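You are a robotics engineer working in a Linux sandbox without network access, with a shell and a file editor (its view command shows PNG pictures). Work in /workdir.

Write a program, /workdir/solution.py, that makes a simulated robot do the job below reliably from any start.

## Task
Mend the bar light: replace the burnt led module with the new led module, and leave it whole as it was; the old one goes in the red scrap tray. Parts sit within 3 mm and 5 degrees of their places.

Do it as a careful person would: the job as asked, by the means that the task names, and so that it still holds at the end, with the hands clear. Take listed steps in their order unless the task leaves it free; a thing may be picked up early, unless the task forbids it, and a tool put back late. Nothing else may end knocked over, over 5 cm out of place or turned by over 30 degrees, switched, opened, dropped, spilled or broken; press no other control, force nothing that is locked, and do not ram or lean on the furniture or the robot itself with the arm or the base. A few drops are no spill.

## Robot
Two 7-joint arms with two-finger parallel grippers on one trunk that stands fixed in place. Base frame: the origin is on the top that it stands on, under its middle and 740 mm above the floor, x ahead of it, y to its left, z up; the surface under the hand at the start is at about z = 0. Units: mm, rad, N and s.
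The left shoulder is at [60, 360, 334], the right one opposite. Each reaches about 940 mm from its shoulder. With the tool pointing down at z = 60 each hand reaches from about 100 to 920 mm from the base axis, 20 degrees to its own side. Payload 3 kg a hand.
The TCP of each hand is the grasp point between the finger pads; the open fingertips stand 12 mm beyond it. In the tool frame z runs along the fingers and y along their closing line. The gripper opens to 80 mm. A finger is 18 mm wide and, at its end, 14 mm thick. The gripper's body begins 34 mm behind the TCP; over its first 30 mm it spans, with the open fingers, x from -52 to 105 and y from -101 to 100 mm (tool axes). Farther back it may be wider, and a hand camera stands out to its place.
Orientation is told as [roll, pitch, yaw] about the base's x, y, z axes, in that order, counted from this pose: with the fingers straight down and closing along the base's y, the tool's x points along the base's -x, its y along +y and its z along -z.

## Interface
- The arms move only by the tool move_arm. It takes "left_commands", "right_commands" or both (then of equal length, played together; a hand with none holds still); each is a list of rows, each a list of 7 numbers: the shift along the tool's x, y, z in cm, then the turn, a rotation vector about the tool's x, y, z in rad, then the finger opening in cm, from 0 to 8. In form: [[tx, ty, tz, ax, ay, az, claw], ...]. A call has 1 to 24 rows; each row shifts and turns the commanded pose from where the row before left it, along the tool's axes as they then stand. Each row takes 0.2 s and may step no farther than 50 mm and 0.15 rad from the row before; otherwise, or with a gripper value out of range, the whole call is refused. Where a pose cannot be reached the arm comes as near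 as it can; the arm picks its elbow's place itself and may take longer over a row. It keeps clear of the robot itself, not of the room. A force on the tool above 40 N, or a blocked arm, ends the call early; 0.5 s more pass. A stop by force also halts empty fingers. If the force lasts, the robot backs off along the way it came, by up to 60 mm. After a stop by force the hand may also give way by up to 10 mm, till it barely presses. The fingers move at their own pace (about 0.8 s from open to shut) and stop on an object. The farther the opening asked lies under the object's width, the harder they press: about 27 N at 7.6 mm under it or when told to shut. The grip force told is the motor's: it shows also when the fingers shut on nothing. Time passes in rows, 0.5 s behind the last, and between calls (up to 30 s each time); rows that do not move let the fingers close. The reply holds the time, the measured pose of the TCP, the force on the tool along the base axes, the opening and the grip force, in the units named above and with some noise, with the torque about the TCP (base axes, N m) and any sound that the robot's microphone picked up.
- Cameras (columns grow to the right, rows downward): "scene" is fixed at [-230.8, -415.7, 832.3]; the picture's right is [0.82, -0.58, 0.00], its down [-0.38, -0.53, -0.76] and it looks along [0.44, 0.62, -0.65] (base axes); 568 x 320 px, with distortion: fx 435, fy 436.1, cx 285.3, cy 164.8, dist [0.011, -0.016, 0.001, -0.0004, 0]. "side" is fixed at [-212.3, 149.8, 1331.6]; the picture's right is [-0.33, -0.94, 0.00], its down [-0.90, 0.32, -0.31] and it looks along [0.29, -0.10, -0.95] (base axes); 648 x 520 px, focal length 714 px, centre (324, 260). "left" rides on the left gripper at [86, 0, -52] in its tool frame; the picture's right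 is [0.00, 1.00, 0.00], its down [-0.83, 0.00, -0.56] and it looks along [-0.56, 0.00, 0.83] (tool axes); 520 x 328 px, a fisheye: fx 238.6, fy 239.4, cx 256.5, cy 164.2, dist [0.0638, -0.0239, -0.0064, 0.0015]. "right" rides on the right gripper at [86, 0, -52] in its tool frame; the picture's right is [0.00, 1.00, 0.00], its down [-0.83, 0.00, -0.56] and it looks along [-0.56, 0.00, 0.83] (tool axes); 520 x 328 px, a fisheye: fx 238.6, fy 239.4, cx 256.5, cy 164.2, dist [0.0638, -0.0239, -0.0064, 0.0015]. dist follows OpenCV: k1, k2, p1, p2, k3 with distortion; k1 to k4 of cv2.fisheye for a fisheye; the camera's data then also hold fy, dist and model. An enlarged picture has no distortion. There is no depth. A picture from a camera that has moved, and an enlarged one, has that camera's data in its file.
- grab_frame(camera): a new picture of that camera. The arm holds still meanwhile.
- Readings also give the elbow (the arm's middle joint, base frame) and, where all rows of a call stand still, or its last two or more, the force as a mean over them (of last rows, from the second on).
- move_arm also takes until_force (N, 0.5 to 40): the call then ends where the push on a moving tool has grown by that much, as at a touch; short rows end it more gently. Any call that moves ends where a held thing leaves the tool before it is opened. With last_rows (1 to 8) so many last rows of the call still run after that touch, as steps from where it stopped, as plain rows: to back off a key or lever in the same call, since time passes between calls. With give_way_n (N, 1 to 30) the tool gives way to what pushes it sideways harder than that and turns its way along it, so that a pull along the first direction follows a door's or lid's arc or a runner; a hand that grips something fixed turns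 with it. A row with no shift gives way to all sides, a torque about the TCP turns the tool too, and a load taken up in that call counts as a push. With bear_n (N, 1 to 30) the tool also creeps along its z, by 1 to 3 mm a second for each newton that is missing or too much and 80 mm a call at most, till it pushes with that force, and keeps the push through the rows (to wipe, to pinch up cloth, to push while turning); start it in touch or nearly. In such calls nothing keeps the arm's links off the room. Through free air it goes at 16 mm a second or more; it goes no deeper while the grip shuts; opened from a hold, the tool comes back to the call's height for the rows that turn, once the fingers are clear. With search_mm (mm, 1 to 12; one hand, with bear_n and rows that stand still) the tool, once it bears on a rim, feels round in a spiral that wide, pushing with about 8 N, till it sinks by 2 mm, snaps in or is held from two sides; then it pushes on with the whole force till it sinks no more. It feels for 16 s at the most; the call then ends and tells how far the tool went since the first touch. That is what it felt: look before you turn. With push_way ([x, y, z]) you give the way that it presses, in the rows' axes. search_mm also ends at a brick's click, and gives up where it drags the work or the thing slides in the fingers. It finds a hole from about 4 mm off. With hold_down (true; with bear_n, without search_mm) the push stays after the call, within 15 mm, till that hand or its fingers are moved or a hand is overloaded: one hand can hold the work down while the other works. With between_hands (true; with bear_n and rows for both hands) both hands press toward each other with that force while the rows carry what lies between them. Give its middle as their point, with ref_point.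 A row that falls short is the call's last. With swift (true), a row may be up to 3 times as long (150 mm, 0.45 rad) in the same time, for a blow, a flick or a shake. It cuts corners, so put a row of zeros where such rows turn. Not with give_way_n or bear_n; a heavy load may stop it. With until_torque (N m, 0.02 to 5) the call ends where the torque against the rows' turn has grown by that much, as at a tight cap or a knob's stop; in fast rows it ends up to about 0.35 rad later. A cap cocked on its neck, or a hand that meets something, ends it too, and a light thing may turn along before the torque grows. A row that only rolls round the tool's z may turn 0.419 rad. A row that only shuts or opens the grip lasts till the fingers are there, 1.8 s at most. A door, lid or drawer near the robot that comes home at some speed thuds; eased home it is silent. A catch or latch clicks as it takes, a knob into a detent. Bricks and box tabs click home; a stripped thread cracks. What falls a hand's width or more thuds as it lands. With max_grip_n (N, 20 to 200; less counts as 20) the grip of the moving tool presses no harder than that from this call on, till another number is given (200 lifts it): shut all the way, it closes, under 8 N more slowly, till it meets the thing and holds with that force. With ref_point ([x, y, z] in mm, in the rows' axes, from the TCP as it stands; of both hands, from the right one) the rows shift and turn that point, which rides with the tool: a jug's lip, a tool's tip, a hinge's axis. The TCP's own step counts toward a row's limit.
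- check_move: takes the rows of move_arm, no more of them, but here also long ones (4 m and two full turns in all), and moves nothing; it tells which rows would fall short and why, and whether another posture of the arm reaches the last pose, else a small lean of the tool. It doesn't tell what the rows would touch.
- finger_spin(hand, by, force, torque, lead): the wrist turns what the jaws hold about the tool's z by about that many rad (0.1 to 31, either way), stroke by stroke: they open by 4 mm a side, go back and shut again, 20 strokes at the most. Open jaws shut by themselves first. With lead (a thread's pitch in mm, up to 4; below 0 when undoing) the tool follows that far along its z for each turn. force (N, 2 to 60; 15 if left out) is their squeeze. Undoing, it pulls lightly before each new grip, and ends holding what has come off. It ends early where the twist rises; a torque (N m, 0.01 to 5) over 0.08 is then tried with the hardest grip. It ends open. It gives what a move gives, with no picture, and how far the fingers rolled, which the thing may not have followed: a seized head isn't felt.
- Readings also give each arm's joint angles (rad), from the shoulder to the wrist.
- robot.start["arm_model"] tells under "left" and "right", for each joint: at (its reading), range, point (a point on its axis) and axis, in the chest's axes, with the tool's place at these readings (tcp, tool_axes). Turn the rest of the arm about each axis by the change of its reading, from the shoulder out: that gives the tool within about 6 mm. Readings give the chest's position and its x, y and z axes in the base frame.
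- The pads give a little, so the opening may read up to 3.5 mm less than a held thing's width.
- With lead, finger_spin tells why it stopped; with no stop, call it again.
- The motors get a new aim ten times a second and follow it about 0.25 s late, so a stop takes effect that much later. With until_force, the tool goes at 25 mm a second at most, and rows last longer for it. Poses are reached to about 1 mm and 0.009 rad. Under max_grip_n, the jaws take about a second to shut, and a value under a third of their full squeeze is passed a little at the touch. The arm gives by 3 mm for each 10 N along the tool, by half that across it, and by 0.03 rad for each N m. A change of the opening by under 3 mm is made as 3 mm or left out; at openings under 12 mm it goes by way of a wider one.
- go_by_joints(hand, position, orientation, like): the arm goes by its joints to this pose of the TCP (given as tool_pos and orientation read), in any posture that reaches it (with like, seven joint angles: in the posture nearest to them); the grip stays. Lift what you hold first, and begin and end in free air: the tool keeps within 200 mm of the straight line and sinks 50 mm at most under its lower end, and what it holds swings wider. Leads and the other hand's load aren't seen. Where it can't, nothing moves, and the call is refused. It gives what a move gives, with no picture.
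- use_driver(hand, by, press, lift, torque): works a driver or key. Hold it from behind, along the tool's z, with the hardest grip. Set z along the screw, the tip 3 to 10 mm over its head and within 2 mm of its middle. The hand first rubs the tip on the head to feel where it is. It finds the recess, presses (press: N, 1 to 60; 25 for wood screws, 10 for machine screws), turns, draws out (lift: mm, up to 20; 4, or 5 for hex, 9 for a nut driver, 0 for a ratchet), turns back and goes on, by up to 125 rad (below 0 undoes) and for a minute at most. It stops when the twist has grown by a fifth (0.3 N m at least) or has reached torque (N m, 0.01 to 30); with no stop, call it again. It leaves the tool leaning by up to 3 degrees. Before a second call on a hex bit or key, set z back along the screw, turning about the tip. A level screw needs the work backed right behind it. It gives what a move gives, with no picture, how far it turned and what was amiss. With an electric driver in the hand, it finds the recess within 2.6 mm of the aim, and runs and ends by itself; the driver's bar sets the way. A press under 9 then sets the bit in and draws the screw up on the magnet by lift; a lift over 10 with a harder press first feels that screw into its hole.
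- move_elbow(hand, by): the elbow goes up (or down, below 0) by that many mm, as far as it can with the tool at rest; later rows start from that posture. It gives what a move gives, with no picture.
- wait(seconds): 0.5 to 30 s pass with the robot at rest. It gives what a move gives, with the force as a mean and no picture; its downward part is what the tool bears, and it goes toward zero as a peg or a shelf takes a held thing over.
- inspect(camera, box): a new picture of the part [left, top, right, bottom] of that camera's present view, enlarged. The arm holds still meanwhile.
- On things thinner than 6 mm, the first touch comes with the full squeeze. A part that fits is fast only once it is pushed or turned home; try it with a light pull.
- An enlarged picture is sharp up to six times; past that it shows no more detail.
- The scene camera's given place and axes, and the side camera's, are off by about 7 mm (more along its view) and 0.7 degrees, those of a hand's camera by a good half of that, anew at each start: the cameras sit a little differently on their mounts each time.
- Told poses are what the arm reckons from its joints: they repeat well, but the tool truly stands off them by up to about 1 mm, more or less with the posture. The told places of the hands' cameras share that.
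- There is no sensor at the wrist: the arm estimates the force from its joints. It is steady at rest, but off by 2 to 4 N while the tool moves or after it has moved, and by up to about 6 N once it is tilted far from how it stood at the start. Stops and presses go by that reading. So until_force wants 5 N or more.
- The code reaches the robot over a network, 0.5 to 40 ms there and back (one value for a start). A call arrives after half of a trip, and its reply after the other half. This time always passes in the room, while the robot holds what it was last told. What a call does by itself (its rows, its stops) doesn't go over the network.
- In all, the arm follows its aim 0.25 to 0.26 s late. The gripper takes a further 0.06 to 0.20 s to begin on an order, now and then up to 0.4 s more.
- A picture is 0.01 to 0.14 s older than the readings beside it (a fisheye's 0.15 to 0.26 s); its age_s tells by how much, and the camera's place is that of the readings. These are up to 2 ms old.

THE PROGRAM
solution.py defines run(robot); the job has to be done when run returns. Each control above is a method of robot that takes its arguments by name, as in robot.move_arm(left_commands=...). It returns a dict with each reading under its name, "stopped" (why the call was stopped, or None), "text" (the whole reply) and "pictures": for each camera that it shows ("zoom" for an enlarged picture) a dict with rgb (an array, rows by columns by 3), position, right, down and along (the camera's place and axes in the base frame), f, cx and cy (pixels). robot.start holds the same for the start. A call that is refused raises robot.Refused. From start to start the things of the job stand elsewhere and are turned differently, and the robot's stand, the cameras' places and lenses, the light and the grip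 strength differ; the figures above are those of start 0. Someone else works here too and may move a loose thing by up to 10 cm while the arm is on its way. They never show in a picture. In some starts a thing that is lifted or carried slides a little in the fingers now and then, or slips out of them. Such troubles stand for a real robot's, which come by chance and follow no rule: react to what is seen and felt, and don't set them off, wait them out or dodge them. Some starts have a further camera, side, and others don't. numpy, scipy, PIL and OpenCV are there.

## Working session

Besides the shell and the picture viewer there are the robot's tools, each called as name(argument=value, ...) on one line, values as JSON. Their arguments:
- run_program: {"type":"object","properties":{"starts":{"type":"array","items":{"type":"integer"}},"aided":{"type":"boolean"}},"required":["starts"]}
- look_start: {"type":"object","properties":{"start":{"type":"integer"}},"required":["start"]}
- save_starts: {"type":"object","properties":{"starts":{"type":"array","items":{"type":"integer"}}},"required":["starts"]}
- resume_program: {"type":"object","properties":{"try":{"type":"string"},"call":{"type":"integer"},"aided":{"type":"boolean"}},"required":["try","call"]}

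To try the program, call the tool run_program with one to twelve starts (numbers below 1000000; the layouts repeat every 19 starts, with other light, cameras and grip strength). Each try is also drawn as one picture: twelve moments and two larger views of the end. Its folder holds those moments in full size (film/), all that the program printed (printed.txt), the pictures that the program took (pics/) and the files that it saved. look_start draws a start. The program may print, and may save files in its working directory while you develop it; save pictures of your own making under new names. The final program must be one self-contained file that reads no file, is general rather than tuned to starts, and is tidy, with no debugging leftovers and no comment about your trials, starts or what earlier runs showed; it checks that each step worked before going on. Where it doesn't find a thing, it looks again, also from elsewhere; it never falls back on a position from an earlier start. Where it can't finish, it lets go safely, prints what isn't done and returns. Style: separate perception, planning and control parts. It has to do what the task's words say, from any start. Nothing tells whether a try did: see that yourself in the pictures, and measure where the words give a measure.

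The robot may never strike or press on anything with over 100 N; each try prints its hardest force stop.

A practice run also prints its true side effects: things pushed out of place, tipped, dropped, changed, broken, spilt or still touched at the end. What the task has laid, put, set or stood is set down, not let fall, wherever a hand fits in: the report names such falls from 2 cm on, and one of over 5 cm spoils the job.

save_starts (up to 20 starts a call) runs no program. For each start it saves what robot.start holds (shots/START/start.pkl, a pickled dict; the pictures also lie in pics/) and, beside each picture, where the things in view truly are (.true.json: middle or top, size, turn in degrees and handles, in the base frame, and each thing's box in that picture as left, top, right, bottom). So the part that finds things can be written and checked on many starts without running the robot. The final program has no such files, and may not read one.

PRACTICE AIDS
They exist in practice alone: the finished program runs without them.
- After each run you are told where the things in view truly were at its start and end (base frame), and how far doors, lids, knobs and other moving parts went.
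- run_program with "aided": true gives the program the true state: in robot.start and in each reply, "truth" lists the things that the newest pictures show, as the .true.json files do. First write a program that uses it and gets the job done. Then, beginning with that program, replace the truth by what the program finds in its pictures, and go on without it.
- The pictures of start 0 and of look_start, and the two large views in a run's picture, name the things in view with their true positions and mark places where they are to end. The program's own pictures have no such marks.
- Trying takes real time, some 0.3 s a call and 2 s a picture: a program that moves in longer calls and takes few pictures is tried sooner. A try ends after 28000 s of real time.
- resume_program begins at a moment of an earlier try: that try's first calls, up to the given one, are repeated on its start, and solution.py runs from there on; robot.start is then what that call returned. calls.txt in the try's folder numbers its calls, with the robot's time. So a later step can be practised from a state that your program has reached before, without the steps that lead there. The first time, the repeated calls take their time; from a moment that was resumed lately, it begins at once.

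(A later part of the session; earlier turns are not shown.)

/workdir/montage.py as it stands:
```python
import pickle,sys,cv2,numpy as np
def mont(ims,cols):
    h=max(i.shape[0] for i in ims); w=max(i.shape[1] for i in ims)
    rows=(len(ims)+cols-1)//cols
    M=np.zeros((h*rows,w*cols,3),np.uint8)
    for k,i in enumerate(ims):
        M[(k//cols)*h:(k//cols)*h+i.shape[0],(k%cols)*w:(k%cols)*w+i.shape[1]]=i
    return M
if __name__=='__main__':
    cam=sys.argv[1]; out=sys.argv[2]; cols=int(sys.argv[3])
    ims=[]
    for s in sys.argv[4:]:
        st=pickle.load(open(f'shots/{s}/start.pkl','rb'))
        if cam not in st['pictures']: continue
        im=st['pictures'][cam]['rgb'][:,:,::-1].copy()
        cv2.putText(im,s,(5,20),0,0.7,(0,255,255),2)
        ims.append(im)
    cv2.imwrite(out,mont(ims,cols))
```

run_program(starts=[122,123,124,125,126,127,128,129,130,131,132,133])

```text
start 122: the program ran to its end; ended at 336 s after 249 calls; force stops 0; side effects: none; picture: runs/045_start122/film.png
truly, at the start (base frame, mm): bar light housing middle [142.0, 20.0, 26.0], turned -59.0 degrees; led module middle [270.0, 117.0, 17.0], turned -73.0 degrees; glare frame middle [142.0, 20.0, 25.0], turned -59.0 degrees; opal diffuser middle [142.0, 20.0, 36.0], turned -59.0 degrees; end clip middle [88.0, 108.0, 52.0], turned -59.0 degrees; end clip middle [195.0, -68.0, 52.0], turned -59.0 degrees; scrap top [230.0, -290.0, 4.0], turned -90.0 degrees; black antistatic tote middle [500.0, 440.0, 28.0], turned -91.0 degrees; price list book middle [500.0, -410.0, 8.0], turned -94.0 degrees; leaflet middle [447.0, -16.0, 133.0], turned -95.0 degrees; module rest middle [270.0, 117.0, 6.0], turned 17.0 degrees
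truly, at the end (base frame, mm): bar light housing middle [158.0, 25.0, 26.0], turned -61.0 degrees; led module middle [128.0, 77.0, 21.0], turned -60.0 degrees; led module middle [158.0, 25.0, 21.0], turned -60.0 degrees; led module middle [187.0, -27.0, 21.0], turned -60.0 degrees; glare frame middle [158.0, 25.0, 25.0], turned -60.0 degrees; opal diffuser middle [158.0, 26.0, 36.0], turned -60.0 degrees; end clip middle [107.0, 115.0, 52.0], turned -60.0 degrees; end clip middle [208.0, -64.0, 52.0], turned -61.0 degrees; burnt led module middle [236.0, -290.0, 9.0], turned -180.0 degrees; scrap top [230.0, -290.0, 4.0], turned -90.0 degrees; cream tape roll middle [300.0, -700.0, 24.0], turned -90.0 degrees; boxed spare lens middle [140.0, -825.0, 20.0], turned -84.0 degrees; boxed suction cups middle [220.0, -940.0, 17.0], turned -87.0 degrees; black antistatic tote middle [500.0, -780.0, 28.0], turned -85.0 degrees; price list book middle [500.0, 810.0, 8.0], turned -96.0 degrees
The bar light is mended.

start 123: the program ran to its end; ended at 359 s after 272 calls; force stops 0; side effects: none; picture: runs/045_start123/film.png
truly, at the start (base frame, mm): bar light housing middle [125.0, 126.0, 26.0], turned -95.0 degrees; led module middle [241.0, 245.0, 17.0], turned -120.0 degrees; glare frame middle [125.0, 126.0, 25.0], turned -95.0 degrees; opal diffuser middle [125.0, 126.0, 36.0], turned -95.0 degrees; end clip middle [135.0, 228.0, 52.0], turned -95.0 degrees; end clip middle [115.0, 23.0, 52.0], turned -95.0 degrees; scrap top [230.0, -190.0, 4.0], turned -90.0 degrees; leaflet middle [473.0, 84.0, 133.0], turned -101.0 degrees; black antistatic tote middle [500.0, 540.0, 28.0], turned -91.0 degrees; module rest middle [241.0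, 245.0, 6.0], turned -30.0 degrees; red scrap tray middle [230.0, -190.0, 15.0], turned -90.0 degrees
truly, at the end (base frame, mm): bar light housing middle [154.0, 126.0, 26.0], turned -95.0 degrees; led module middle [154.0, 126.0, 21.0], turned -95.0 degrees; glare frame middle [154.0, 126.0, 25.0], turned -95.0 degrees; opal diffuser middle [154.0, 126.0, 36.0], turned -95.0 degrees; end clip middle [163.0, 229.0, 52.0], turned -94.0 degrees; end clip middle [144.0, 24.0, 52.0], turned -96.0 degrees; burnt led module middle [230.0, -190.0, 9.0], turned -180.0 degrees; scrap top [230.0, -190.0, 4.0], turned -90.0 degrees; boxed suction cups middle [220.0, -840.0, 17.0], turned -87.0 degrees; cream tape roll middle [300.0, -600.0, 24.0], turned -90.0 degrees; boxed spare lens middle [140.0, -725.0, 20.0], turned -84.0 degrees; boxed test probes middle [125.0, -845.0, 13.0], turned -95.0 degrees; black antistatic tote middle [500.0, -680.0, 28.0], turned -85.0 degrees
The bar light is mended.

start 124: the program ran to its end; ended at 339 s after 251 calls; force stops 0; side effects: none; picture: runs/045_start124/film.png
truly, at the start (base frame, mm): bar light housing middle [154.0, 13.0, 26.0], turned -106.0 degrees; led module middle [97.0, 228.0, 17.0], turned -53.0 degrees; glare frame middle [154.0, 13.0, 25.0], turned -106.0 degrees; opal diffuser middle [154.0, 13.0, 36.0], turned -106.0 degrees; end clip middle [182.0, 112.0, 52.0], turned -106.0 degrees; end clip middle [126.0, -86.0, 52.0], turned -106.0 degrees; scrap top [230.0, -240.0, 4.0], turned -90.0 degrees; leaflet middle [486.0, 5.0, 133.0], turned -92.0 degrees; price list book middle [500.0, -360.0, 8.0], turned -94.0 degrees; black antistatic tote middle [500.0, 490.0, 28.0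], turned -91.0 degrees; red scrap tray middle [230.0, -240.0, 15.0], turned -90.0 degrees
truly, at the end (base frame, mm): bar light housing middle [154.0, 12.0, 26.0], turned -106.0 degrees; led module middle [154.0, 12.0, 21.0], turned -106.0 degrees; glare frame middle [154.0, 12.0, 25.0], turned -106.0 degrees; opal diffuser middle [154.0, 12.0, 36.0], turned -106.0 degrees; end clip middle [182.0, 111.0, 52.0], turned -105.0 degrees; end clip middle [126.0, -87.0, 52.0], turned -106.0 degrees; burnt led module middle [230.0, -239.0, 9.0], turned 1.0 degrees; scrap top [230.0, -240.0, 4.0], turned -90.0 degrees; cream tape roll middle [300.0, -650.0, 24.0], turned -90.0 degrees; boxed suction cups middle [220.0, -890.0, 17.0], turned -87.0 degrees; boxed spare lens middle [140.0, -775.0, 20.0], turned -84.0 degrees; black antistatic tote middle [500.0, -730.0, 28.0], turned -85.0 degrees; boxed test probes middle [125.0, -895.0, 13.0], turned -95.0 degrees
The bar light is mended.

start 125: the program ran to its end; ended at 333 s after 241 calls; force stops 0; side effects: none; picture: runs/045_start125/film.png
truly, at the start (base frame, mm): bar light housing middle [194.0, -51.0, 26.0], turned -159.0 degrees; led module middle [269.0, 101.0, 17.0], turned -98.0 degrees; glare frame middle [194.0, -51.0, 25.0], turned -159.0 degrees; opal diffuser middle [194.0, -51.0, 36.0], turned -159.0 degrees; end clip middle [290.0, -14.0, 52.0], turned -159.0 degrees; end clip middle [98.0, -88.0, 52.0], turned -159.0 degrees; scrap top [230.0, -340.0, 4.0], turned -90.0 degrees; price list book middle [500.0, -460.0, 8.0], turned -94.0 degrees; leaflet middle [458.0, 23.0, 133.0], turned -94.0 degrees; red scrap tray middle [230.0, -340.0, 15.0], turned -90.0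 degrees
truly, at the end (base frame, mm): bar light housing middle [195.0, -51.0, 26.0], turned -159.0 degrees; led module middle [195.0, -51.0, 21.0], turned -159.0 degrees; glare frame middle [195.0, -51.0, 25.0], turned -159.0 degrees; opal diffuser middle [195.0, -51.0, 36.0], turned -159.0 degrees; end clip middle [291.0, -14.0, 52.0], turned -159.0 degrees; end clip middle [99.0, -88.0, 52.0], turned -159.0 degrees; burnt led module middle [236.0, -340.0, 9.0], turned 180.0 degrees; scrap top [230.0, -340.0, 4.0], turned -90.0 degrees; cream tape roll middle [300.0, -750.0, 24.0], turned -90.0 degrees; boxed spare lens middle [140.0, -875.0, 20.0], turned -84.0 degrees; black antistatic tote middle [500.0, -830.0, 28.0], turned -85.0 degrees; price list book middle [500.0, 760.0, 8.0], turned -96.0 degrees
The bar light is mended.

start 126: the program ran to its end; ended at 346 s after 267 calls; force stops 0; side effects: none; picture: runs/045_start126/film.png
truly, at the start (base frame, mm): bar light housing middle [293.0, 253.0, 26.0], turned -88.0 degrees; led module middle [126.0, 129.0, 17.0], turned -72.0 degrees; glare frame middle [293.0, 253.0, 25.0], turned -88.0 degrees; opal diffuser middle [293.0, 253.0, 36.0], turned -88.0 degrees; end clip middle [289.0, 356.0, 52.0], turned -88.0 degrees; end clip middle [297.0, 150.0, 52.0], turned -88.0 degrees; scrap top [189.0, -175.0, 4.0], turned 88.0 degrees; leaflet middle [479.0, -6.0, 133.0], turned -93.0 degrees; black antistatic tote middle [500.0, 440.0, 28.0], turned -91.0 degrees
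truly, at the end (base frame, mm): bar light housing middle [294.0, 256.0, 26.0], turned -88.0 degrees; led module middle [294.0, 256.0, 21.0], turned -88.0 degrees; glare frame middle [294.0, 257.0, 25.0], turned -88.0 degrees; opal diffuser middle [294.0, 257.0, 36.0], turned -88.0 degrees; end clip middle [291.0, 359.0, 52.0], turned -88.0 degrees; end clip middle [298.0, 153.0, 52.0], turned -88.0 degrees; burnt led module middle [188.0, -176.0, 9.0], turned -1.0 degrees; scrap top [189.0, -175.0, 4.0], turned 88.0 degrees; cream tape roll middle [300.0, -700.0, 24.0], turned -90.0 degrees; boxed spare lens middle [140.0, -825.0, 20.0], turned -84.0 degrees; boxed suction cups middle [220.0, -940.0, 17.0], turned -87.0 degrees; black antistatic tote middle [500.0, -780.0, 28.0], turned -85.0 degrees; price list book middle [500.0, 810.0, 8.0], turned -96.0 degrees
Setback: the end clip slipped out of the fingers
The bar light is mended.

start 127: the program ran to its end; ended at 394 s after 275 calls; force stops 0; side effects: none; picture: runs/045_start127/film.png
truly, at the start (base frame, mm): bar light housing middle [152.0, -48.0, 26.0], turned -109.0 degrees; led module middle [214.0, 252.0, 17.0], turned -82.0 degrees; glare frame middle [152.0, -48.0, 25.0], turned -109.0 degrees; opal diffuser middle [152.0, -48.0, 36.0], turned -109.0 degrees; end clip middle [186.0, 49.0, 52.0], turned -109.0 degrees; end clip middle [119.0, -145.0, 52.0], turned -109.0 degrees; scrap top [230.0, -290.0, 4.0], turned -90.0 degrees; leaflet middle [379.0, 101.0, 133.0], turned -90.0 degrees; price list book middle [500.0, -410.0, 8.0], turned -94.0 degrees; red scrap tray middle [230.0, -290.0, 15.0], turned -90.0 degrees
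truly, at the end (base frame, mm): bar light housing middle [153.0, -50.0, 26.0], turned -108.0 degrees; led module middle [153.0, -50.0, 21.0], turned -108.0 degrees; glare frame middle [153.0, -51.0, 25.0], turned -109.0 degrees; opal diffuser middle [153.0, -51.0, 36.0], turned -108.0 degrees; end clip middle [185.0, 48.0, 52.0], turned -108.0 degrees; end clip middle [120.0, -148.0, 52.0], turned -110.0 degrees; burnt led module middle [231.0, -282.0, 9.0], turned -150.0 degrees; scrap top [230.0, -290.0, 4.0], turned -90.0 degrees; cream tape roll middle [300.0, -700.0, 24.0], turned -90.0 degrees; boxed spare lens middle [140.0, -825.0, 20.0], turned -84.0 degrees; boxed suction cups middle [220.0, -940.0, 17.0], turned -87.0 degrees; black antistatic tote middle [500.0, -780.0, 28.0], turned -85.0 degrees; price list book middle [500.0, 810.0, 8.0], turned -96.0 degrees
The bar light is mended.

start 128: the program ran to its end; ended at 386 s after 271 calls; force stops 0; side effects: none; picture: runs/045_start128/film.png
truly, at the start (base frame, mm): bar light housing middle [133.0, 63.0, 26.0], turned -80.0 degrees; led module middle [243.0, 159.0, 17.0], turned -80.0 degrees; glare frame middle [133.0, 63.0, 25.0], turned -80.0 degrees; opal diffuser middle [133.0, 63.0, 36.0], turned -80.0 degrees; end clip middle [115.0, 164.0, 52.0], turned -80.0 degrees; end clip middle [150.0, -39.0, 52.0], turned -80.0 degrees; scrap top [163.0, -197.0, 4.0], turned -53.0 degrees; leaflet middle [439.0, 41.0, 133.0], turned -76.0 degrees; black antistatic tote middle [500.0, 390.0, 28.0], turned -91.0 degrees
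truly, at the end (base frame, mm): bar light housing middle [132.0, 63.0, 26.0], turned -80.0 degrees; led module middle [133.0, 63.0, 21.0], turned -80.0 degrees; glare frame middle [133.0, 63.0, 25.0], turned -80.0 degrees; opal diffuser middle [133.0, 63.0, 36.0], turned -80.0 degrees; end clip middle [115.0, 165.0, 52.0], turned -79.0 degrees; end clip middle [150.0, -38.0, 52.0], turned -81.0 degrees; burnt led module middle [163.0, -197.0, 9.0], turned -143.0 degrees; scrap top [163.0, -197.0, 4.0], turned -53.0 degrees; cream tape roll middle [300.0, -750.0, 24.0], turned -90.0 degrees; boxed spare lens middle [140.0, -875.0, 20.0], turned -84.0 degrees; black antistatic tote middle [500.0, -830.0, 28.0], turned -85.0 degrees; price list book middle [500.0, 760.0, 8.0], turned -96.0 degrees
The bar light is mended.

start 129: the program ran to its end; ended at 408 s after 299 calls; force stops 0; side effects: none; picture: runs/045_start129/film.png
truly, at the start (base frame, mm): bar light housing middle [145.0, 143.0, 26.0], turned -101.0 degrees; led module middle [267.0, 173.0, 17.0], turned -80.0 degrees; glare frame middle [145.0, 143.0, 25.0], turned -101.0 degrees; opal diffuser middle [145.0, 143.0, 36.0], turned -101.0 degrees; end clip middle [165.0, 244.0, 52.0], turned -101.0 degrees; end clip middle [125.0, 42.0, 52.0], turned -101.0 degrees; scrap top [185.0, -164.0, 4.0], turned 123.0 degrees; leaflet middle [417.0, 100.0, 133.0], turned -88.0 degrees; black antistatic tote middle [500.0, 440.0, 28.0], turned -91.0 degrees; price list book middle [500.0, 810.0, 8.0], turned -96.0 degrees; module rest middle [267.0, 173.0, 6.0], turned 10.0 degrees
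truly, at the end (base frame, mm): bar light housing middle [159.0, 120.0, 26.0], turned -101.0 degrees; led module middle [159.0, 119.0, 21.0], turned -101.0 degrees; glare frame middle [159.0, 119.0, 25.0], turned -101.0 degrees; opal diffuser middle [159.0, 119.0, 36.0], turned -101.0 degrees; end clip middle [178.0, 221.0, 52.0], turned -100.0 degrees; end clip middle [140.0, 18.0, 52.0], turned -101.0 degrees; burnt led module middle [185.0, -164.0, 9.0], turned -147.0 degrees; scrap top [185.0, -164.0, 4.0], turned 123.0 degrees; cream tape roll middle [300.0, -700.0, 24.0], turned -90.0 degrees; boxed spare lens middle [140.0, -825.0, 20.0], turned -84.0 degrees; boxed suction cups middle [220.0, -940.0, 17.0], turned -87.0 degrees; black antistatic tote middle [500.0, -780.0, 28.0], turned -85.0 degrees; price list book middle [500.0, 810.0, 8.0], turned -96.0 degrees
The bar light is mended.

start 130: the program ran to its end; ended at 372 s after 263 calls; force stops 0; side effects: none; picture: runs/045_start130/film.png
truly, at the start (base frame, mm): bar light housing middle [137.0, 116.0, 26.0], turned -64.0 degrees; led module middle [210.0, 294.0, 17.0], turned -65.0 degrees; glare frame middle [137.0, 116.0, 25.0], turned -64.0 degrees; opal diffuser middle [137.0, 116.0, 36.0], turned -64.0 degrees; end clip middle [92.0, 209.0, 52.0], turned -64.0 degrees; end clip middle [183.0, 23.0, 52.0], turned -64.0 degrees; scrap top [230.0, -190.0, 4.0], turned -90.0 degrees; leaflet middle [399.0, 153.0, 133.0], turned -96.0 degrees; black antistatic tote middle [500.0, 540.0, 28.0], turned -91.0 degrees; module rest middle [210.0, 294.0, 6.0], turned 25.0 degrees
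truly, at the end (base frame, mm): bar light housing middle [138.0, 113.0, 26.0], turned -64.0 degrees; led module middle [138.0, 113.0, 21.0], turned -64.0 degrees; glare frame middle [137.0, 113.0, 25.0], turned -64.0 degrees; opal diffuser middle [137.0, 113.0, 36.0], turned -64.0 degrees; end clip middle [92.0, 206.0, 52.0], turned -64.0 degrees; end clip middle [183.0, 21.0, 52.0], turned -63.0 degrees; burnt led module middle [230.0, -189.0, 9.0], turned -180.0 degrees; scrap top [230.0, -190.0, 4.0], turned -90.0 degrees; boxed suction cups middle [220.0, -840.0, 17.0], turned -87.0 degrees; cream tape roll middle [300.0, -600.0, 24.0], turned -90.0 degrees; boxed spare lens middle [140.0, -725.0, 20.0], turned -84.0 degrees; boxed test probes middle [125.0, -845.0, 13.0], turned -95.0 degrees; black antistatic tote middle [500.0, -680.0, 28.0], turned -85.0 degrees
The bar light is mended.

start 131: the program ran to its end; ended at 325 s after 254 calls; force stops 0; side effects: none; picture: runs/045_start131/film.png
truly, at the start (base frame, mm): bar light housing middle [142.0, -57.0, 26.0], turned -114.0 degrees; led module middle [280.0, 273.0, 17.0], turned -92.0 degrees; glare frame middle [142.0, -57.0, 25.0], turned -114.0 degrees; opal diffuser middle [142.0, -57.0, 36.0], turned -114.0 degrees; end clip middle [184.0, 37.0, 52.0], turned -114.0 degrees; end clip middle [101.0, -151.0, 52.0], turned -114.0 degrees; scrap top [230.0, -290.0, 4.0], turned -90.0 degrees; leaflet middle [483.0, 75.0, 133.0], turned -81.0 degrees; price list book middle [500.0, -410.0, 8.0], turned -94.0 degrees; module rest middle [280.0, 273.0, 6.0], turned -2.0 degrees; black antistatic tote middle [500.0, 440.0, 28.0], turned -91.0 degrees
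truly, at the end (base frame, mm): bar light housing middle [142.0, -58.0, 26.0], turned -114.0 degrees; led module middle [142.0, -59.0, 21.0], turned -114.0 degrees; glare frame middle [141.0, -58.0, 25.0], turned -113.0 degrees; opal diffuser middle [142.0, -58.0, 36.0], turned -113.0 degrees; end clip middle [183.0, 36.0, 52.0], turned -114.0 degrees; end clip middle [100.0, -153.0, 52.0], turned -114.0 degrees; burnt led module middle [231.0, -282.0, 9.0], turned -150.0 degrees; scrap top [230.0, -290.0, 4.0], turned -90.0 degrees; cream tape roll middle [300.0, -700.0, 24.0], turned -90.0 degrees; boxed spare lens middle [140.0, -825.0, 20.0], turned -84.0 degrees; boxed suction cups middle [220.0, -940.0, 17.0], turned -87.0 degrees; black antistatic tote middle [500.0, -780.0, 28.0], turned -85.0 degrees; price list book middle [500.0, 810.0, 8.0], turned -96.0 degrees
The bar light is mended.

start 132: the program ran to its end; ended at 347 s after 255 calls; force stops 0; side effects: none; picture: runs/045_start132/film.png
truly, at the start (base frame, mm): bar light housing middle [180.0, 36.0, 26.0], turned -72.0 degrees; led module middle [138.0, 233.0, 17.0], turned -85.0 degrees; glare frame middle [180.0, 36.0, 25.0], turned -72.0 degrees; opal diffuser middle [180.0, 36.0, 36.0], turned -72.0 degrees; end clip middle [148.0, 134.0, 52.0], turned -72.0 degrees; end clip middle [212.0, -62.0, 52.0], turned -72.0 degrees; scrap top [177.0, -172.0, 4.0], turned -24.0 degrees; leaflet middle [437.0, -19.0, 133.0], turned -100.0 degrees; black antistatic tote middle [500.0, 440.0, 28.0], turned -91.0 degrees
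truly, at the end (base frame, mm): bar light housing middle [182.0, 38.0, 26.0], turned -73.0 degrees; led module middle [182.0, 37.0, 21.0], turned -74.0 degrees; glare frame middle [182.0, 38.0, 25.0], turned -74.0 degrees; opal diffuser middle [182.0, 38.0, 36.0], turned -73.0 degrees; end clip middle [153.0, 136.0, 52.0], turned -73.0 degrees; end clip middle [211.0, -61.0, 52.0], turned -73.0 degrees; burnt led module middle [178.0, -171.0, 9.0], turned -114.0 degrees; scrap top [177.0, -172.0, 4.0], turned -24.0 degrees; cream tape roll middle [300.0, -700.0, 24.0], turned -90.0 degrees; boxed spare lens middle [140.0, -825.0, 20.0], turned -84.0 degrees; boxed suction cups middle [220.0, -940.0, 17.0], turned -87.0 degrees; black antistatic tote middle [500.0, -780.0, 28.0], turned -85.0 degrees; price list book middle [500.0, 810.0, 8.0], turned -96.0 degrees
The bar light is mended.

start 133: the program ran to its end; ended at 355 s after 257 calls; force stops 0; side effects: none; picture: runs/045_start133/film.png
truly, at the start (base frame, mm): bar light housing middle [241.0, 62.0, 26.0], turned -73.0 degrees; led module middle [218.0, 241.0, 17.0], turned -71.0 degrees; glare frame middle [241.0, 62.0, 25.0], turned -73.0 degrees; opal diffuser middle [241.0, 62.0, 36.0], turned -73.0 degrees; end clip middle [211.0, 160.0, 52.0], turned -73.0 degrees; end clip middle [272.0, -37.0, 52.0], turned -73.0 degrees; scrap top [230.0, -290.0, 4.0], turned -90.0 degrees; black antistatic tote middle [500.0, 440.0, 28.0], turned -91.0 degrees; leaflet middle [447.0, 95.0, 133.0], turned -93.0 degrees; price list book middle [500.0, -410.0, 8.0], turned -94.0 degrees; module rest middle [218.0, 241.0, 6.0], turned 19.0 degrees
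truly, at the end (base frame, mm): bar light housing middle [242.0, 63.0, 26.0], turned -73.0 degrees; led module middle [242.0, 63.0, 21.0], turned -73.0 degrees; glare frame middle [241.0, 62.0, 25.0], turned -73.0 degrees; opal diffuser middle [242.0, 62.0, 36.0], turned -73.0 degrees; end clip middle [212.0, 162.0, 52.0], turned -73.0 degrees; end clip middle [271.0, -36.0, 52.0], turned -72.0 degrees; burnt led module middle [231.0, -282.0, 9.0], turned -150.0 degrees; scrap top [230.0, -290.0, 4.0], turned -90.0 degrees; cream tape roll middle [300.0, -700.0, 24.0], turned -90.0 degrees; boxed spare lens middle [140.0, -825.0, 20.0], turned -84.0 degrees; boxed suction cups middle [220.0, -940.0, 17.0], turned -87.0 degrees; black antistatic tote middle [500.0, -780.0, 28.0], turned -85.0 degrees; price list book middle [500.0, 810.0, 8.0], turned -96.0 degrees
The bar light is mended.
```

View /workdir/runs/045_start126/film.png

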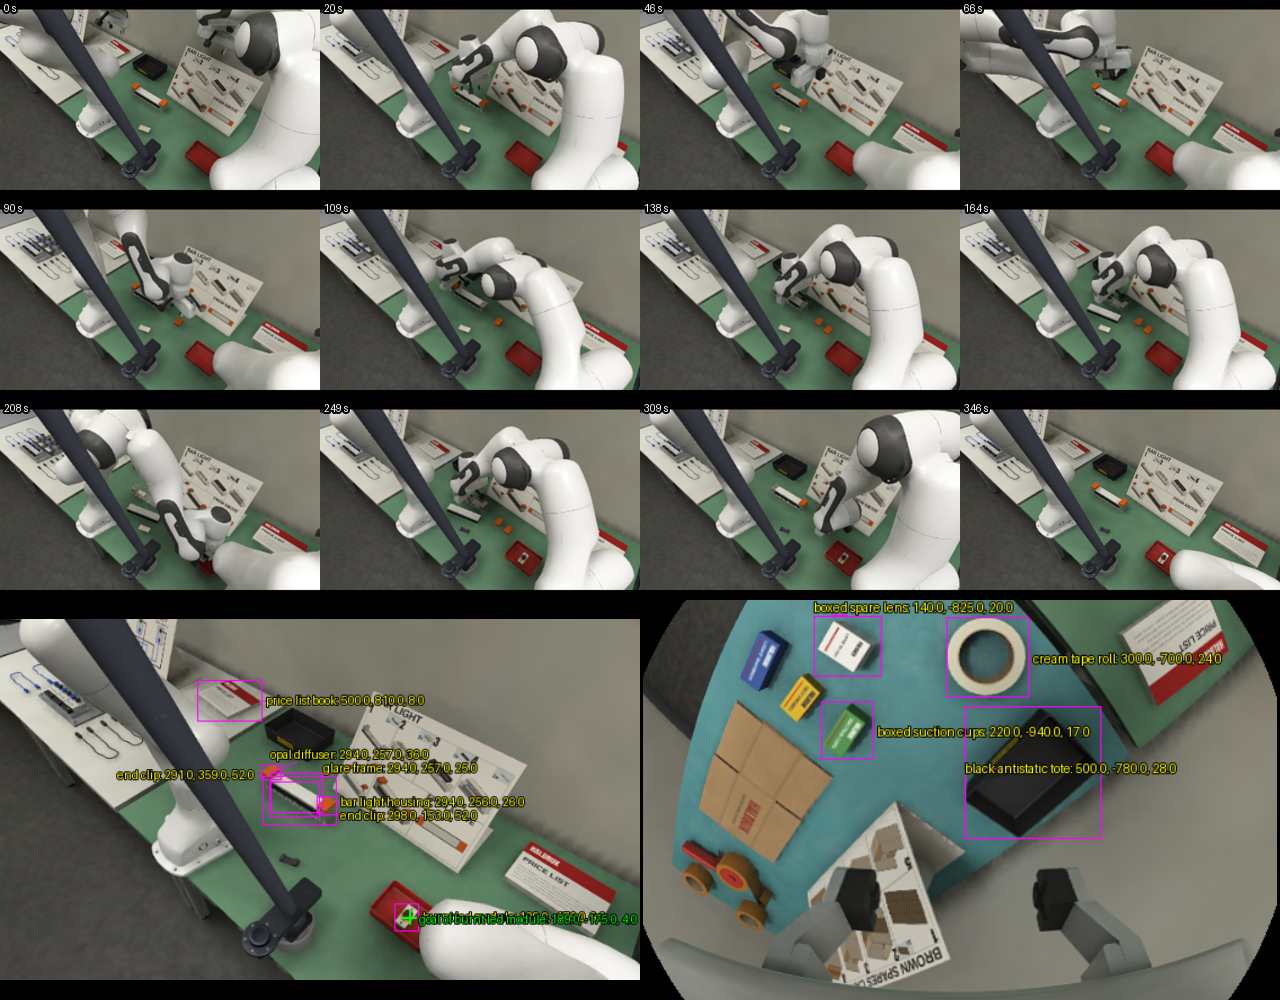

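```bash
cd /workdir && ls runs/045_start126 && grep -n -i -E "left the tool|heard|thud" runs/045_start126/calls.txt | cut -c1-260 | head -20; for s in $(seq 122 133); do echo -n "$s: thud "; grep -c -i thud runs/045_start$s/calls.txt; done; head -c 1500 runs/045_start126/calls.txt
```

```text
calls.txt
film
film.png
pics
printed.txt
solution.py
122: thud 0
123: thud 0
124: thud 0
125: thud 0
126: thud 0
127: thud 0
128: thud 0
129: thud 0
130: thud 0
131: thud 0
132: thud 0
133: thud 0
1 1.1 s move_arm
2 2.1 s move_arm
3 2.1 s check_move
4 4.2 s move_arm
5 6.3 s go_by_joints
6 6.4 s check_move
7 9.3 s move_arm
8 11.0 s move_arm
9 11.0 s grab_frame
10 11.1 s check_move
11 13.6 s move_arm
12 13.7 s grab_frame
13 15.5 s check_move
14 17.6 s move_arm
15 17.6 s grab_frame
16 17.7 s check_move
17 19.9 s move_arm
18 19.9 s grab_frame
19 19.9 s check_move
20 22.5 s move_arm
21 22.5 s grab_frame
22 22.6 s check_move
23 25.5 s move_arm
24 25.5 s grab_frame
25 27.0 s move_elbow
26 27.1 s check_move
27 32.4 s move_arm
28 33.5 s move_arm
29 34.8 s move_arm
30 36.5 s go_by_joints
31 36.5 s check_move
32 40.5 s move_arm
33 42.2 s move_arm
34 42.2 s grab_frame
35 42.3 s check_move
36 44.9 s move_arm
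37 44.9 s grab_frame
38 46.0 s check_move
39 49.5 s move_arm
40 49.5 s grab_frame
41 49.6 s check_move
42 51.7 s move_arm
43 51.7 s grab_frame
44 51.8 s check_move
45 53.9 s move_arm
46 54.0 s grab_frame
47 54.1 s check_move
48 59.0 s move_arm
49 59.0 s grab_frame
50 65.7 s move_arm
51 65.8 s check_move
52 70.1 s move_arm
53 70.1 s grab_frame
54 71.1 s move_arm
55 73.8 s move_arm
56 75.9 s move_arm
57 76.8 s move_arm
58 78.1 s move_arm
59 79.4 s move_arm
60 80.7 s move_arm
61 80.8 s grab_frame
62 81.1 s check_move
63 83.1 s move_arm
64 84.0 s move_arm
65 84.0 s check_move
66 85.1 s move_arm
67 85.2 s check_move
68 86.5 s move_arm
69 86.5 s grab_frame
70 87.0 s check_move
71 89.5 s move_arm
72 89.6 s grab_frame
73 90.3 s check_move
74 94.2 s move_arm
75 95.5 s move_arm
76 96.7 s
```

```bash
cd /workdir && ls runs/045_start122/pics | head -100 | tr '\n' ' '; echo; ls runs/045_start122/film | tr '\n' ' '; echo; cat runs/045_start122/pics/$(ls runs/045_start122/pics | grep json | tail -1) | head -c 800; echo; cat mm.py
```

```text
000_left.json 000_left.png 000_right.json 000_right.png 000_scene.json 000_scene.png 000_side.json 000_side.png 011_right.json 011_right.png 014_right.json 014_right.png 018_right.json 018_right.png 021_right.json 021_right.png 024_right.json 024_right.png 028_right.json 028_right.png 040_left.json 040_left.png 043_left.json 043_left.png 046_left.json 046_left.png 050_left.json 050_left.png 053_left.json 053_left.png 056_left.json 056_left.png 067_right.json 067_right.png 077_right.json 077_right.png 080_right.json 080_right.png 090_right.json 090_right.png 094_right.json 094_right.png 101_right.json 101_right.png 104_right.json 104_right.png 114_right.json 114_right.png 117_right.json 117_right.png 124_right.json 124_right.png 128_right.json 128_right.png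 136_right.json 136_right.png 139_right.json 139_right.png 146_right.json 146_right.png 150_right.json 150_right.png 161_left.json 161_left.png 169_left.json 169_left.png 172_left.json 172_left.png 179_left.json 179_left.png 184_left.json 184_left.png 191_left.json 191_left.png 195_left.json 195_left.png 201_left.json 201_left.png 211_right.json 211_right.png 219_right.json 219_right.png 222_right.json 222_right.png 230_right.json 230_right.png 233_right.json 233_right.png 241_right.json 241_right.png 244_right.json 244_right.png 253_right.json 253_right.png 256_right.json 256_right.png 263_right.json 263_right.png 267_right.json 267_right.png 
00_0s.png 01_18s.png 02_43s.png 03_69s.png 04_88s.png 05_114s.png 06_136s.png 07_169s.png 08_201s.png 09_237s.png 10_299s.png 11_336s.png 
{"position": [148.6, 38.4, 135.3], "right": [-0.8661, -0.5001, -0.0008], "down": [-0.4123, 0.7133, 0.5667], "along": [-0.2828, 0.4911, -0.824], "f": 238.6, "cx": 256.5, "cy": 164.2, "fy": 239.4, "dist": [0.0638, -0.0239, -0.0064, 0.0015], "model": "fisheye", "age_s": 0.245}
import sys,cv2
from montage import mont
out=sys.argv[1]; cols=int(sys.argv[2]); sc=float(sys.argv[3])
ims=[]
for f in sys.argv[4:]:
    im=cv2.imread(f)
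    if sc!=1: im=cv2.resize(im,None,fx=sc,fy=sc,interpolation=cv2.INTER_CUBIC if sc>1 else cv2.INTER_AREA)
    cv2.putText(im,f.split('/')[-1][:-4],(3,14),0,0.45,(0,255,255),1)
    ims.append(im)
cv2.imwrite(out,mont(ims,cols))
```

```bash
cd /workdir && cat > /tmp/pick13.py <<'E'
import glob,cv2,sys,numpy as np
sys.path.insert(0,'/workdir')
from montage import mont
ims=[]
for s in range(122,134):
    fs=sorted(glob.glob(f'runs/045_start{s}/pics/*.png'))
    f=fs[-13]
    im=cv2.imread(f)
    cv2.putText(im,f'{s} '+f.split('/')[-1][:-4],(3,16),0,0.55,(0,255,255),2)
    ims.append(im)
cv2.imwrite('/tmp/seat13.png',mont(ims,3))
E
python /tmp/pick13.py
```

```text
(no output)
```

View /tmp/seat13.png

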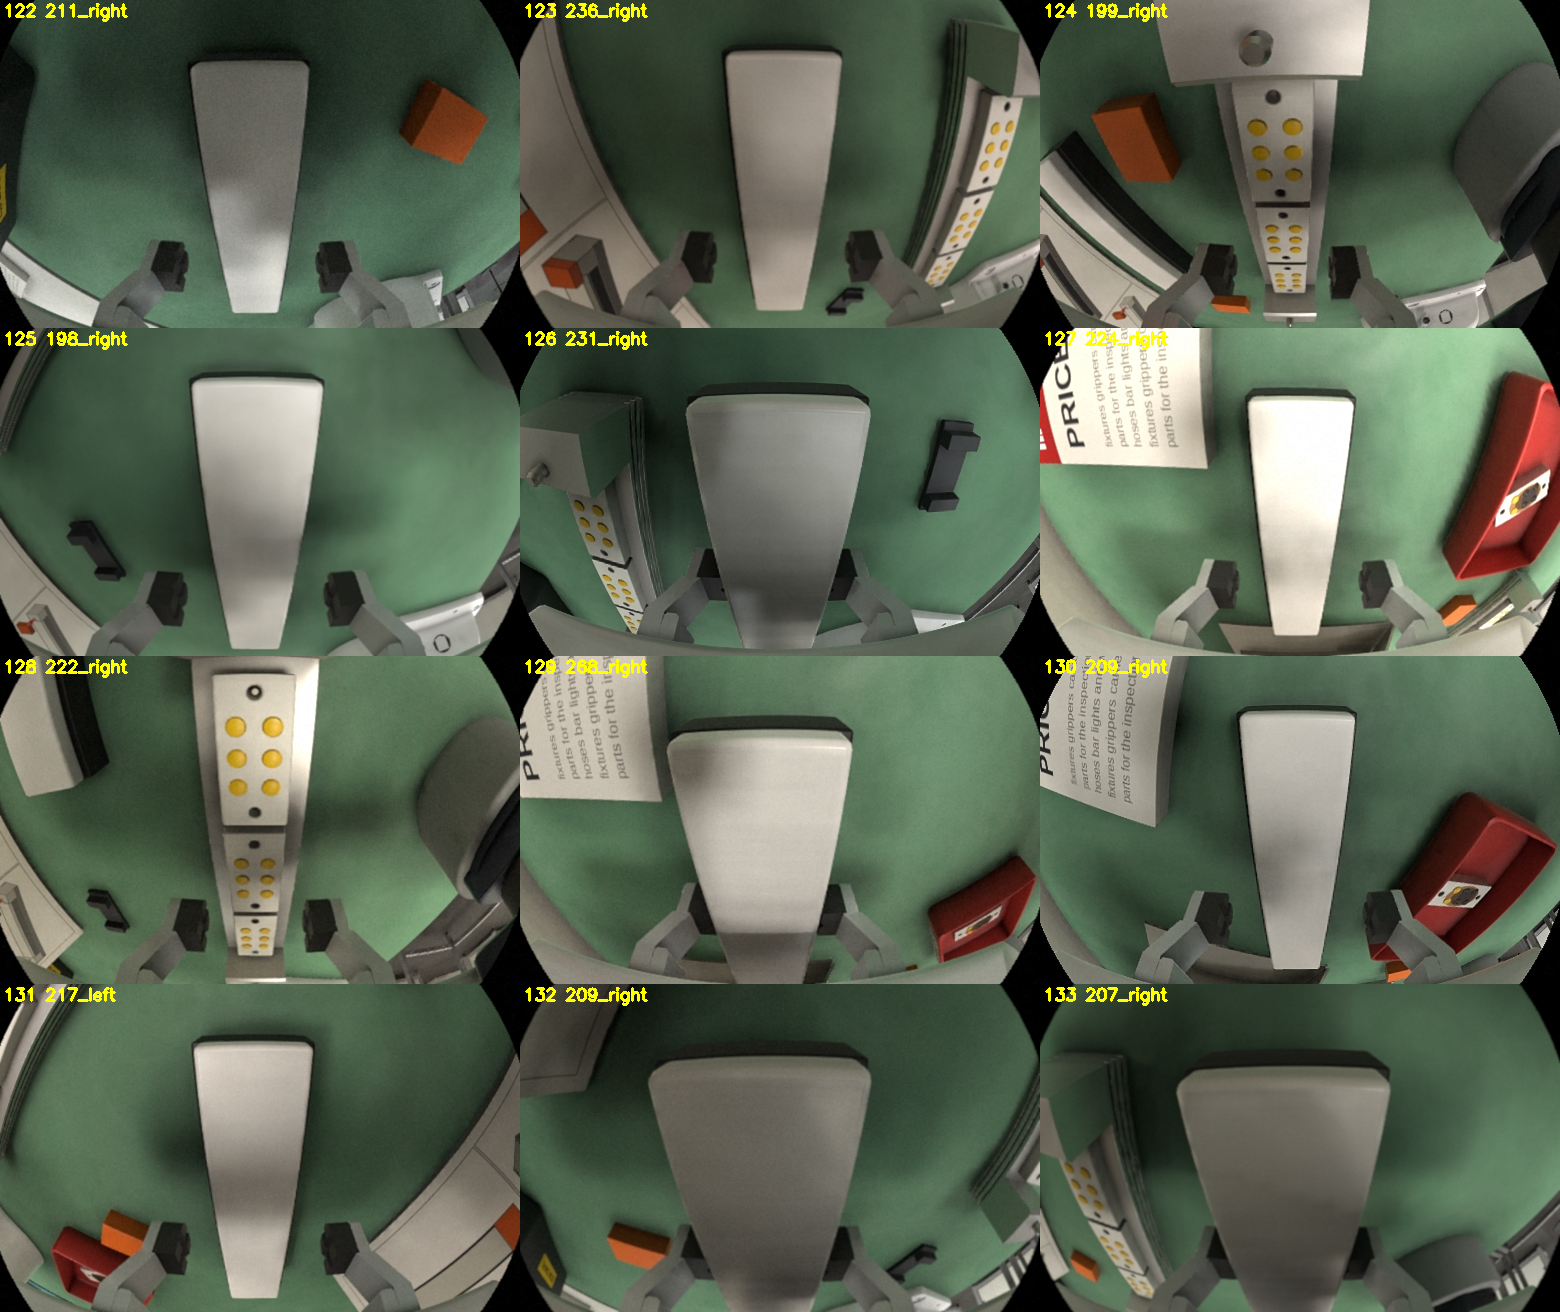

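```bash
cd /workdir && sed -i 's/f=fs\[-13\]/f=fs[{124:-13,128:-13,126:-15,129:-15,132:-15,133:-15}.get(s,-14)]/' /tmp/pick13.py && python /tmp/pick13.py && cmp solution.py final_v2.py && cmp solution.py runs/045_start133/solution.py && echo same && grep -n -E "open\(|pickle|truth|imwrite|\.json|start [0-9]" solution.py; grep -n "^import\|^from" solution.py
```

```text
same
7:import heapq
8:import math
9:import re
10:from collections import Counter
11:from contextlib import suppress
12:from dataclasses import dataclass, replace
13:from itertools import chain, islice
15:import cv2
16:import numpy as np
17:from scipy.optimize import least_squares
18:from scipy.spatial.transform import Rotation
```

View /tmp/seat13.png

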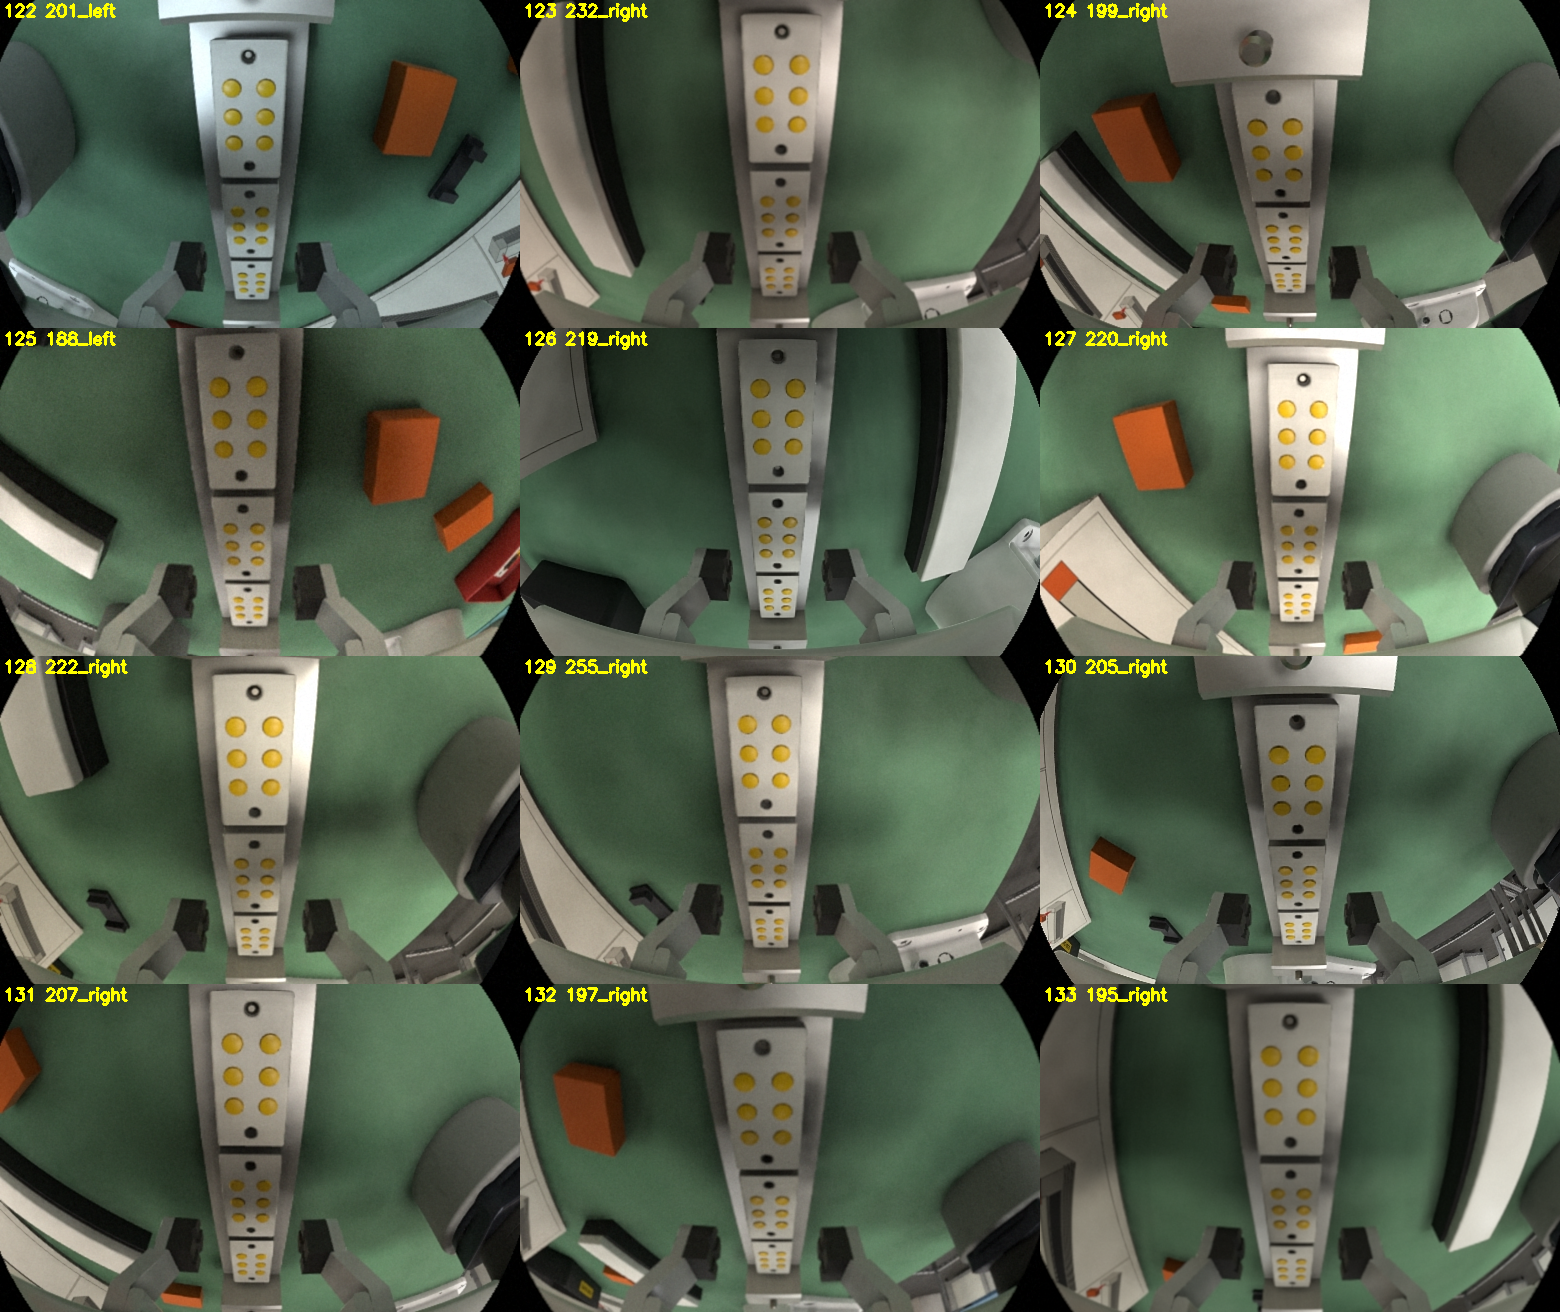

